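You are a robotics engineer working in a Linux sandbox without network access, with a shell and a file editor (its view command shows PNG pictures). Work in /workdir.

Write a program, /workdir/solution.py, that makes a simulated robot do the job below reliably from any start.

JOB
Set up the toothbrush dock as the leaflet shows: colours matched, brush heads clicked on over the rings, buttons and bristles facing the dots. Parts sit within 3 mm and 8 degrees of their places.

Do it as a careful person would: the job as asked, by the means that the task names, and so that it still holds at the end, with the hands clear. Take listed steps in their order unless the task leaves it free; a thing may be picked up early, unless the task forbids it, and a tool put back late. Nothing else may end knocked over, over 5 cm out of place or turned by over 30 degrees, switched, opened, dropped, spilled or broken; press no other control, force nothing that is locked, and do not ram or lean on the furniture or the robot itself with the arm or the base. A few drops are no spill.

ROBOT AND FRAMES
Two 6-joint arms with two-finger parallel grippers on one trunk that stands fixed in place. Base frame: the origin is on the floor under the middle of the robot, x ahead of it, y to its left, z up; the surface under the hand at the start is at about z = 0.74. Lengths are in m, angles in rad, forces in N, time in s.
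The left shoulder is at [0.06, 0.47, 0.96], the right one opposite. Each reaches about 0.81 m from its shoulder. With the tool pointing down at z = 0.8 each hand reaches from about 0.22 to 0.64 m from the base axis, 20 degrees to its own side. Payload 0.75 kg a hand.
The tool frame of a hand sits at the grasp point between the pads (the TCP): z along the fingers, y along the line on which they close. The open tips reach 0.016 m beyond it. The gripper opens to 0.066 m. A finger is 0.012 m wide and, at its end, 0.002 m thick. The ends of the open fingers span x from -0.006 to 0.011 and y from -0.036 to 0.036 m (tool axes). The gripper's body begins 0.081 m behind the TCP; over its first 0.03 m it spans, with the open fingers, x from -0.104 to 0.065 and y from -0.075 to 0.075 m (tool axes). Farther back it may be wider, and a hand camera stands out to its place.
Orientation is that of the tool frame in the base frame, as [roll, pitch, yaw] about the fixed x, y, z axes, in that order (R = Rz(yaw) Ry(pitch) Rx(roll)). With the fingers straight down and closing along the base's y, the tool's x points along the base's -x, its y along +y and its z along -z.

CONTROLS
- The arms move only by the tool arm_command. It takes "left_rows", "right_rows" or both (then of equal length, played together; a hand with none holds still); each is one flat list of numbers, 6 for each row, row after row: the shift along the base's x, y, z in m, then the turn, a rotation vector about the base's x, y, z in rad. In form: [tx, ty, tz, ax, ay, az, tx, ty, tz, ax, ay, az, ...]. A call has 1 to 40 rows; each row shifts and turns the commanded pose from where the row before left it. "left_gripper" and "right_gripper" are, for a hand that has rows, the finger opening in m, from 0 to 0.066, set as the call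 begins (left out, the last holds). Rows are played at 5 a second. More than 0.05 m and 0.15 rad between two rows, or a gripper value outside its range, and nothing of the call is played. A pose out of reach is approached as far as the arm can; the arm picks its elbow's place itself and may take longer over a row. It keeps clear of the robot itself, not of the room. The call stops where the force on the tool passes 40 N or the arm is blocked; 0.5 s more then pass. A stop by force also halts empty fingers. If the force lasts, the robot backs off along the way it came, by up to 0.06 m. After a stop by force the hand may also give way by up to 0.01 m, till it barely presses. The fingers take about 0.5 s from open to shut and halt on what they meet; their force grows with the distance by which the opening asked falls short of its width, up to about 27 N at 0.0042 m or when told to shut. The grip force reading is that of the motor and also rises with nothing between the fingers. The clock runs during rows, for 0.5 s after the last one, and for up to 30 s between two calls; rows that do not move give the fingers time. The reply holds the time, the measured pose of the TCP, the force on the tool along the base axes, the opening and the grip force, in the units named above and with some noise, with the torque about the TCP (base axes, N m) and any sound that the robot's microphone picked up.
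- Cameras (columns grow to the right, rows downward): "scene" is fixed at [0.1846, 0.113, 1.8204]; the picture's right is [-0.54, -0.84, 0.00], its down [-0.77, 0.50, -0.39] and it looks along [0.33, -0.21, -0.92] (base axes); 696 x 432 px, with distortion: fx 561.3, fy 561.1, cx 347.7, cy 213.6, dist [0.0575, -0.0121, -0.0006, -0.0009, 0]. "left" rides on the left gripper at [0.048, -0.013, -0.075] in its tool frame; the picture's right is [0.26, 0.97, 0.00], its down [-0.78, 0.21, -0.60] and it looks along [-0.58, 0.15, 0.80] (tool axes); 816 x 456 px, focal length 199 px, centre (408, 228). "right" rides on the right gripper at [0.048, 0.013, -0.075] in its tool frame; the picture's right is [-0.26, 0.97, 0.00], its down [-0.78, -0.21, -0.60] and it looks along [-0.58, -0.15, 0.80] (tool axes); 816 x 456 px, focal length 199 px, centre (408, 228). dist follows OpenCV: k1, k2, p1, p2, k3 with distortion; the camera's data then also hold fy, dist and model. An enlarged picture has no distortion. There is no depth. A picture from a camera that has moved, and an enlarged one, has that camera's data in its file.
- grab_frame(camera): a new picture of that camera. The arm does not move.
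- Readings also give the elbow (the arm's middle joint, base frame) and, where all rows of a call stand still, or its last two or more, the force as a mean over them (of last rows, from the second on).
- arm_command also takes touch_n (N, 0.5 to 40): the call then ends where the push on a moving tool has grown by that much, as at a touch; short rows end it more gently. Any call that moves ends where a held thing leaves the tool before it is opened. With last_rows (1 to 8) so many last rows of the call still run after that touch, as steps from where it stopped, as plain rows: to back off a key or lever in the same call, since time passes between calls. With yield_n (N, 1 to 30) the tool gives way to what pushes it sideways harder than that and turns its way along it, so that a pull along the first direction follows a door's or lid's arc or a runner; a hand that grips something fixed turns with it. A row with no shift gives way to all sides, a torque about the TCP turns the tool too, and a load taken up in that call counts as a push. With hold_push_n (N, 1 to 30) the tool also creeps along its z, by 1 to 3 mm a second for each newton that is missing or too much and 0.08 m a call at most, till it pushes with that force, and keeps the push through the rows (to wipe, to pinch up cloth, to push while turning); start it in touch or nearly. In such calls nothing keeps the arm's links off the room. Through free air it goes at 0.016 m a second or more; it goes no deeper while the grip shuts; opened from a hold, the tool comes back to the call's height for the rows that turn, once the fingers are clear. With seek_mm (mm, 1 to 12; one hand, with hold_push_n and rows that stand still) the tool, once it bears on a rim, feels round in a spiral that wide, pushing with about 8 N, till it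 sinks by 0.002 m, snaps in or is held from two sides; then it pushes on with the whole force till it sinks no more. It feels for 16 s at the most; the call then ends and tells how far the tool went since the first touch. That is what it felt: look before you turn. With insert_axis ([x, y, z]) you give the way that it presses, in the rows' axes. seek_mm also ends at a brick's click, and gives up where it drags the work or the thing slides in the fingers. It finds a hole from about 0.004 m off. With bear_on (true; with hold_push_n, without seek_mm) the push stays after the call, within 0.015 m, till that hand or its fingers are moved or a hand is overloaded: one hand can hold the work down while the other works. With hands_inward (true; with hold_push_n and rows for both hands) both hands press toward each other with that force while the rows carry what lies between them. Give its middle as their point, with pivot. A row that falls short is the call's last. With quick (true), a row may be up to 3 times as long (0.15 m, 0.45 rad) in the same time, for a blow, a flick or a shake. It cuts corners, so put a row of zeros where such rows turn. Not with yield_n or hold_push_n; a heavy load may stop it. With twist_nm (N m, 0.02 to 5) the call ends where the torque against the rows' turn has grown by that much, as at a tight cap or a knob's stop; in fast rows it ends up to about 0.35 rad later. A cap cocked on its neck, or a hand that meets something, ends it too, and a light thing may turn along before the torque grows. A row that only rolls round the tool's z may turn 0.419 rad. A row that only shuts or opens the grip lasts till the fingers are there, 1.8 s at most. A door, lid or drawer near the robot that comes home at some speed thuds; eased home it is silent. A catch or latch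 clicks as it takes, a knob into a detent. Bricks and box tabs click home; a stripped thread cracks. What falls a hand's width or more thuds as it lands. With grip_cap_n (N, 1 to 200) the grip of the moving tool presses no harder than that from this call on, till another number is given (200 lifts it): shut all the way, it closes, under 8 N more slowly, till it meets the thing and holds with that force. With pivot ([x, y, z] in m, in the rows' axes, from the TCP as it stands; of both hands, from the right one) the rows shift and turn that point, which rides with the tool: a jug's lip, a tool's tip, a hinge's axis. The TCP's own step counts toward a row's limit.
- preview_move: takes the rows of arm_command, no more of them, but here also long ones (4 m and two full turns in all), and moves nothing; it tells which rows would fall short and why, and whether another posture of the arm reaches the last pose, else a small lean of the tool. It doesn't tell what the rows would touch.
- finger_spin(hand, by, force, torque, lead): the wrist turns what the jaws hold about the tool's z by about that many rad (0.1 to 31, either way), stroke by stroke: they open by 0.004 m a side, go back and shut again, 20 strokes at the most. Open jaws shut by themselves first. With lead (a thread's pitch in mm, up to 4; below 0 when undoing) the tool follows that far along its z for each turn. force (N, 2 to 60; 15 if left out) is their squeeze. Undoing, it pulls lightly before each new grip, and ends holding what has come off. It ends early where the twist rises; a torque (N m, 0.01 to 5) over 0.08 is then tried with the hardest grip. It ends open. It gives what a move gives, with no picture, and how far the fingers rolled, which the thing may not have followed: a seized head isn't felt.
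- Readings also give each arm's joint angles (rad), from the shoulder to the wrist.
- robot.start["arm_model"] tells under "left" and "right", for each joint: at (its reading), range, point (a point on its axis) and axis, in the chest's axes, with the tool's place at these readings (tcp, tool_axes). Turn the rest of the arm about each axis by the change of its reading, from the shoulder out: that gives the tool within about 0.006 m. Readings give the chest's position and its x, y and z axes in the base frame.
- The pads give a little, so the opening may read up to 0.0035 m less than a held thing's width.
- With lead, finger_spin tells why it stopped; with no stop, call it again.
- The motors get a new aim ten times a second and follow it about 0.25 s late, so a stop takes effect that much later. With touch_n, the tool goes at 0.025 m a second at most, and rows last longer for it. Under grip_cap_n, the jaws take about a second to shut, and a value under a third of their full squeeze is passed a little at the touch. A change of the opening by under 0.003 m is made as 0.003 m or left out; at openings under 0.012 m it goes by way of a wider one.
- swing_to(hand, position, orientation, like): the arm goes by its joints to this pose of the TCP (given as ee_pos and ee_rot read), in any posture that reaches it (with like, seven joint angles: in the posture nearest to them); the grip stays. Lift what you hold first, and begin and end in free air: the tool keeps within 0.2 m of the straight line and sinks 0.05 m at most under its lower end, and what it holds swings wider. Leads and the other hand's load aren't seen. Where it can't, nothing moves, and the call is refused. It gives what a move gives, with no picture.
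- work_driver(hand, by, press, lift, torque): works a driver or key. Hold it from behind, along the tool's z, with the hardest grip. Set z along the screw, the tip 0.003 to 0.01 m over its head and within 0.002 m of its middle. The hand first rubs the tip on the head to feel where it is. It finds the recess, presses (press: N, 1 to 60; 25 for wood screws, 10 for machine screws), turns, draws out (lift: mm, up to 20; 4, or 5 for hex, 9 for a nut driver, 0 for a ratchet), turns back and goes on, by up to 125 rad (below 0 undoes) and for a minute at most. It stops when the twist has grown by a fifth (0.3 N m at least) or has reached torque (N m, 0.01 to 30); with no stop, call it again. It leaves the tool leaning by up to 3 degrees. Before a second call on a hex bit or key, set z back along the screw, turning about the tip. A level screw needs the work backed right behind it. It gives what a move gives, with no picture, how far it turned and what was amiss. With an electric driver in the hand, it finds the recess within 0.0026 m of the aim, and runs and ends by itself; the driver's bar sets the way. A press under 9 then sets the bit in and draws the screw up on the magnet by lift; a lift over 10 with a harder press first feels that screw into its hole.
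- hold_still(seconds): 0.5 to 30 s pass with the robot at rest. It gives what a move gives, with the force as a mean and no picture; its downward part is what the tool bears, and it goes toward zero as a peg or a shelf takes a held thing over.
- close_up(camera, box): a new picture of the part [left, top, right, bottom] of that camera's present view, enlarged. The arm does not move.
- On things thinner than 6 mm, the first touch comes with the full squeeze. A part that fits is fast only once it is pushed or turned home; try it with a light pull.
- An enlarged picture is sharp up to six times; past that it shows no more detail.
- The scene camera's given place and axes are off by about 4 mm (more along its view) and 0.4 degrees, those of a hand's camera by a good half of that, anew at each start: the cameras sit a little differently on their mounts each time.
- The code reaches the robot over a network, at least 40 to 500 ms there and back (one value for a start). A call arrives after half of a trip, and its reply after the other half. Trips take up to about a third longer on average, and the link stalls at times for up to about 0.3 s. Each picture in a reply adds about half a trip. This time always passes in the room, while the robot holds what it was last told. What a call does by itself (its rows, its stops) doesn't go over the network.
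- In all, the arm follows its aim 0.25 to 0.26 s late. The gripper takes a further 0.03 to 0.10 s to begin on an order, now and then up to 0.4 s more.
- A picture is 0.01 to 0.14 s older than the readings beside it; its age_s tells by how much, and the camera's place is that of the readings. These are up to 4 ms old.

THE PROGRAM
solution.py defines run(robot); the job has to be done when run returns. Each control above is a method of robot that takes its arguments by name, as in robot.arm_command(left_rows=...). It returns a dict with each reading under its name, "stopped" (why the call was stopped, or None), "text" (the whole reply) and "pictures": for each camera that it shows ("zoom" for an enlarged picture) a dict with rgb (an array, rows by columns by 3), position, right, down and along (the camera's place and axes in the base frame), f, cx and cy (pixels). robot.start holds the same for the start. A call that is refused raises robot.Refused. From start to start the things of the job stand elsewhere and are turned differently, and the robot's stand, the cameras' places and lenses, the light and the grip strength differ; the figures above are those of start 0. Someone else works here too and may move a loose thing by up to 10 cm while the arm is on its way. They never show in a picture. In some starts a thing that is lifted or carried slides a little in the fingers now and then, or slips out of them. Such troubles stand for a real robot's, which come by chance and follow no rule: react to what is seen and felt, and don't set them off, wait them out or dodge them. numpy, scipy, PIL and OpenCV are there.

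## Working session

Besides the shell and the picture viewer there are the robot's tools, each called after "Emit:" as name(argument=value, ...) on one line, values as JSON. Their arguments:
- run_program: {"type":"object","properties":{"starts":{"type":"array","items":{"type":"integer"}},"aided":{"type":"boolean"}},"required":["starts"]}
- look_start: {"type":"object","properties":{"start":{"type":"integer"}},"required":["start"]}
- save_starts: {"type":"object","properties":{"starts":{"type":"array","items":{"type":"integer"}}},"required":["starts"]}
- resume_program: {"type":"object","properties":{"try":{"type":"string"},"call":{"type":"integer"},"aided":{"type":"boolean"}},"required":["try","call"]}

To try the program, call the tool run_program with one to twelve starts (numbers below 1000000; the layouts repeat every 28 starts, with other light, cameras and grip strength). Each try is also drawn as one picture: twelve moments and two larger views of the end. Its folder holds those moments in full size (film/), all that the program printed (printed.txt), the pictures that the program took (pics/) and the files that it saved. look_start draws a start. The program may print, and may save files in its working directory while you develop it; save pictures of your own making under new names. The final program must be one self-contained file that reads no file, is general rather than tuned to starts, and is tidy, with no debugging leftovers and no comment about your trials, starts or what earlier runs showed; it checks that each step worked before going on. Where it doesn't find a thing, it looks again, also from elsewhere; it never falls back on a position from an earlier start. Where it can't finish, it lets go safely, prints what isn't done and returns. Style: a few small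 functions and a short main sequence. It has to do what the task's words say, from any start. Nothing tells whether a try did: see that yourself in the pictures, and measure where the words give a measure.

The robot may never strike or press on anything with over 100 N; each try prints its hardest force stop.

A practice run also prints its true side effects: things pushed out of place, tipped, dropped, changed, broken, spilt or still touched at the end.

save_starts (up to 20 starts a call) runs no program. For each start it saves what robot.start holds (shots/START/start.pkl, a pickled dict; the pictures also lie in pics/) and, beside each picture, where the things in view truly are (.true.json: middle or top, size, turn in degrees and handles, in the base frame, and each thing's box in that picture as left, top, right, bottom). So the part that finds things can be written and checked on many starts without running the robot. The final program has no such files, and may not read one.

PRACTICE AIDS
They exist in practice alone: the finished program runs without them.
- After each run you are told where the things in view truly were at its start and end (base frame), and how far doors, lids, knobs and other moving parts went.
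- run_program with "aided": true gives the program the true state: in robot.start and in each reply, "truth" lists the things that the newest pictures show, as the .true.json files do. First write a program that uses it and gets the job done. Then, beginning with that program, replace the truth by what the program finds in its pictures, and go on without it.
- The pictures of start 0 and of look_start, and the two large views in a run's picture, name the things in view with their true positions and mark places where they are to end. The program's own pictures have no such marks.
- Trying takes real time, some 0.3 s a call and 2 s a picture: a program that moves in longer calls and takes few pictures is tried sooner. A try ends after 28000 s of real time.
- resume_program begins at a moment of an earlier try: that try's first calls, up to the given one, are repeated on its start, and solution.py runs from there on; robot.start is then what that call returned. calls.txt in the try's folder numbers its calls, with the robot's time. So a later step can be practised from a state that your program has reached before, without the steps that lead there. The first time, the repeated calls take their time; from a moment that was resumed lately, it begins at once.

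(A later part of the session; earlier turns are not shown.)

View /workdir/v/pink302.png

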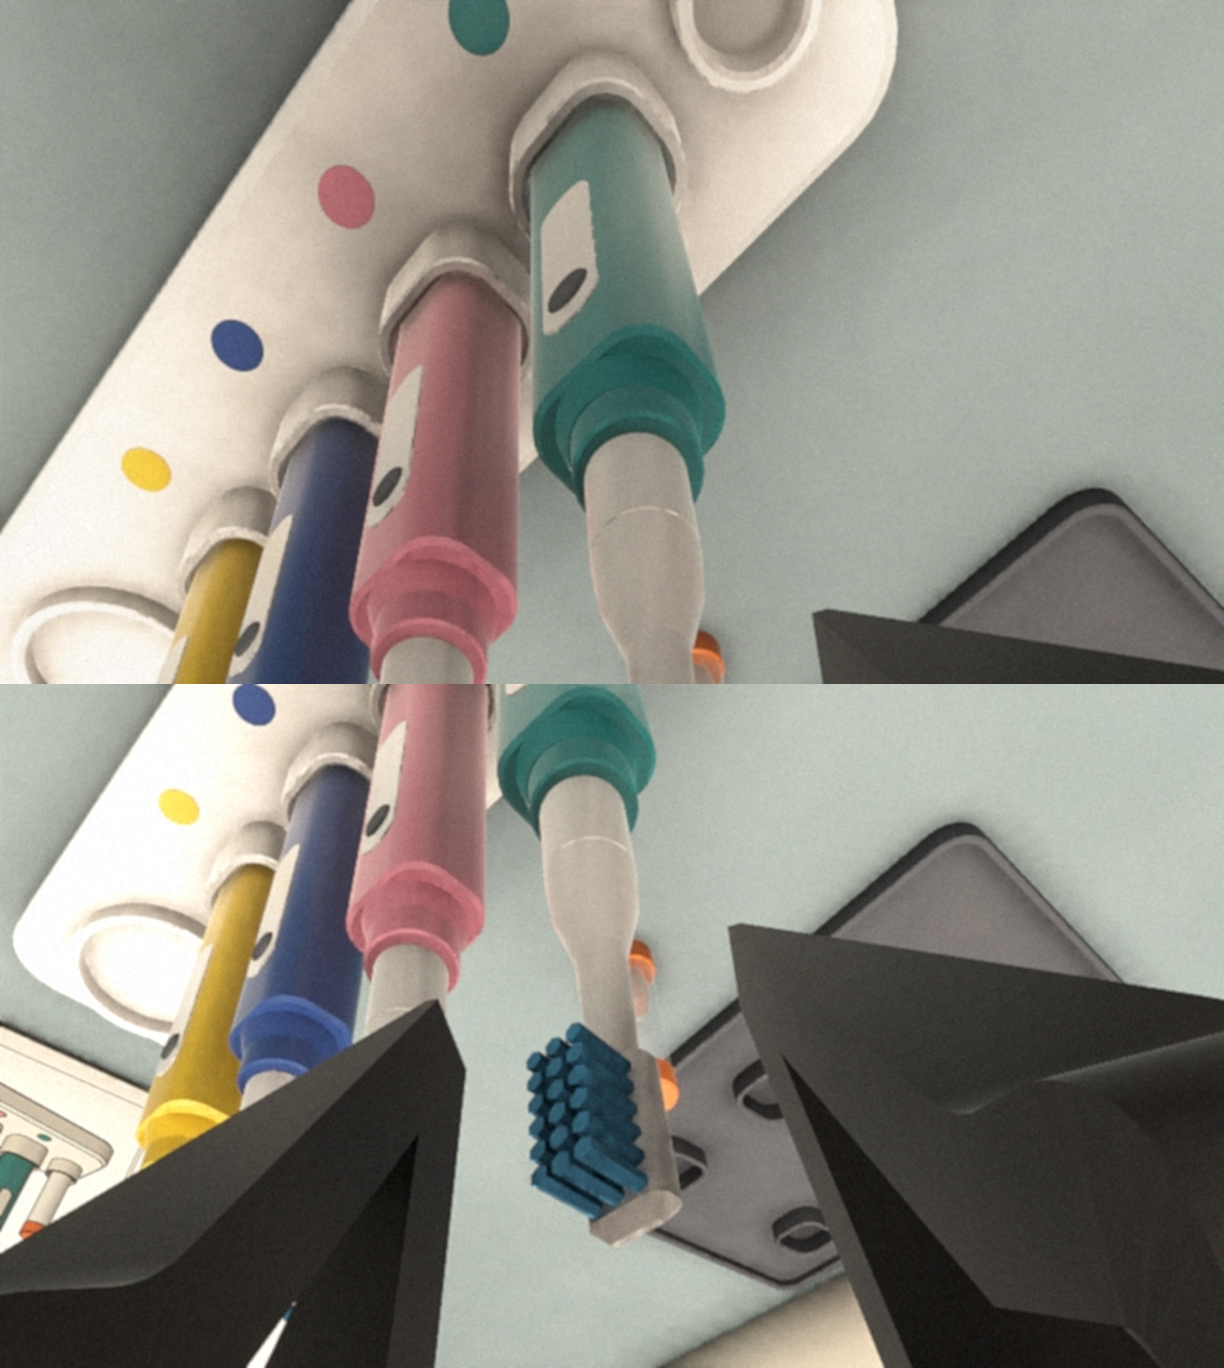

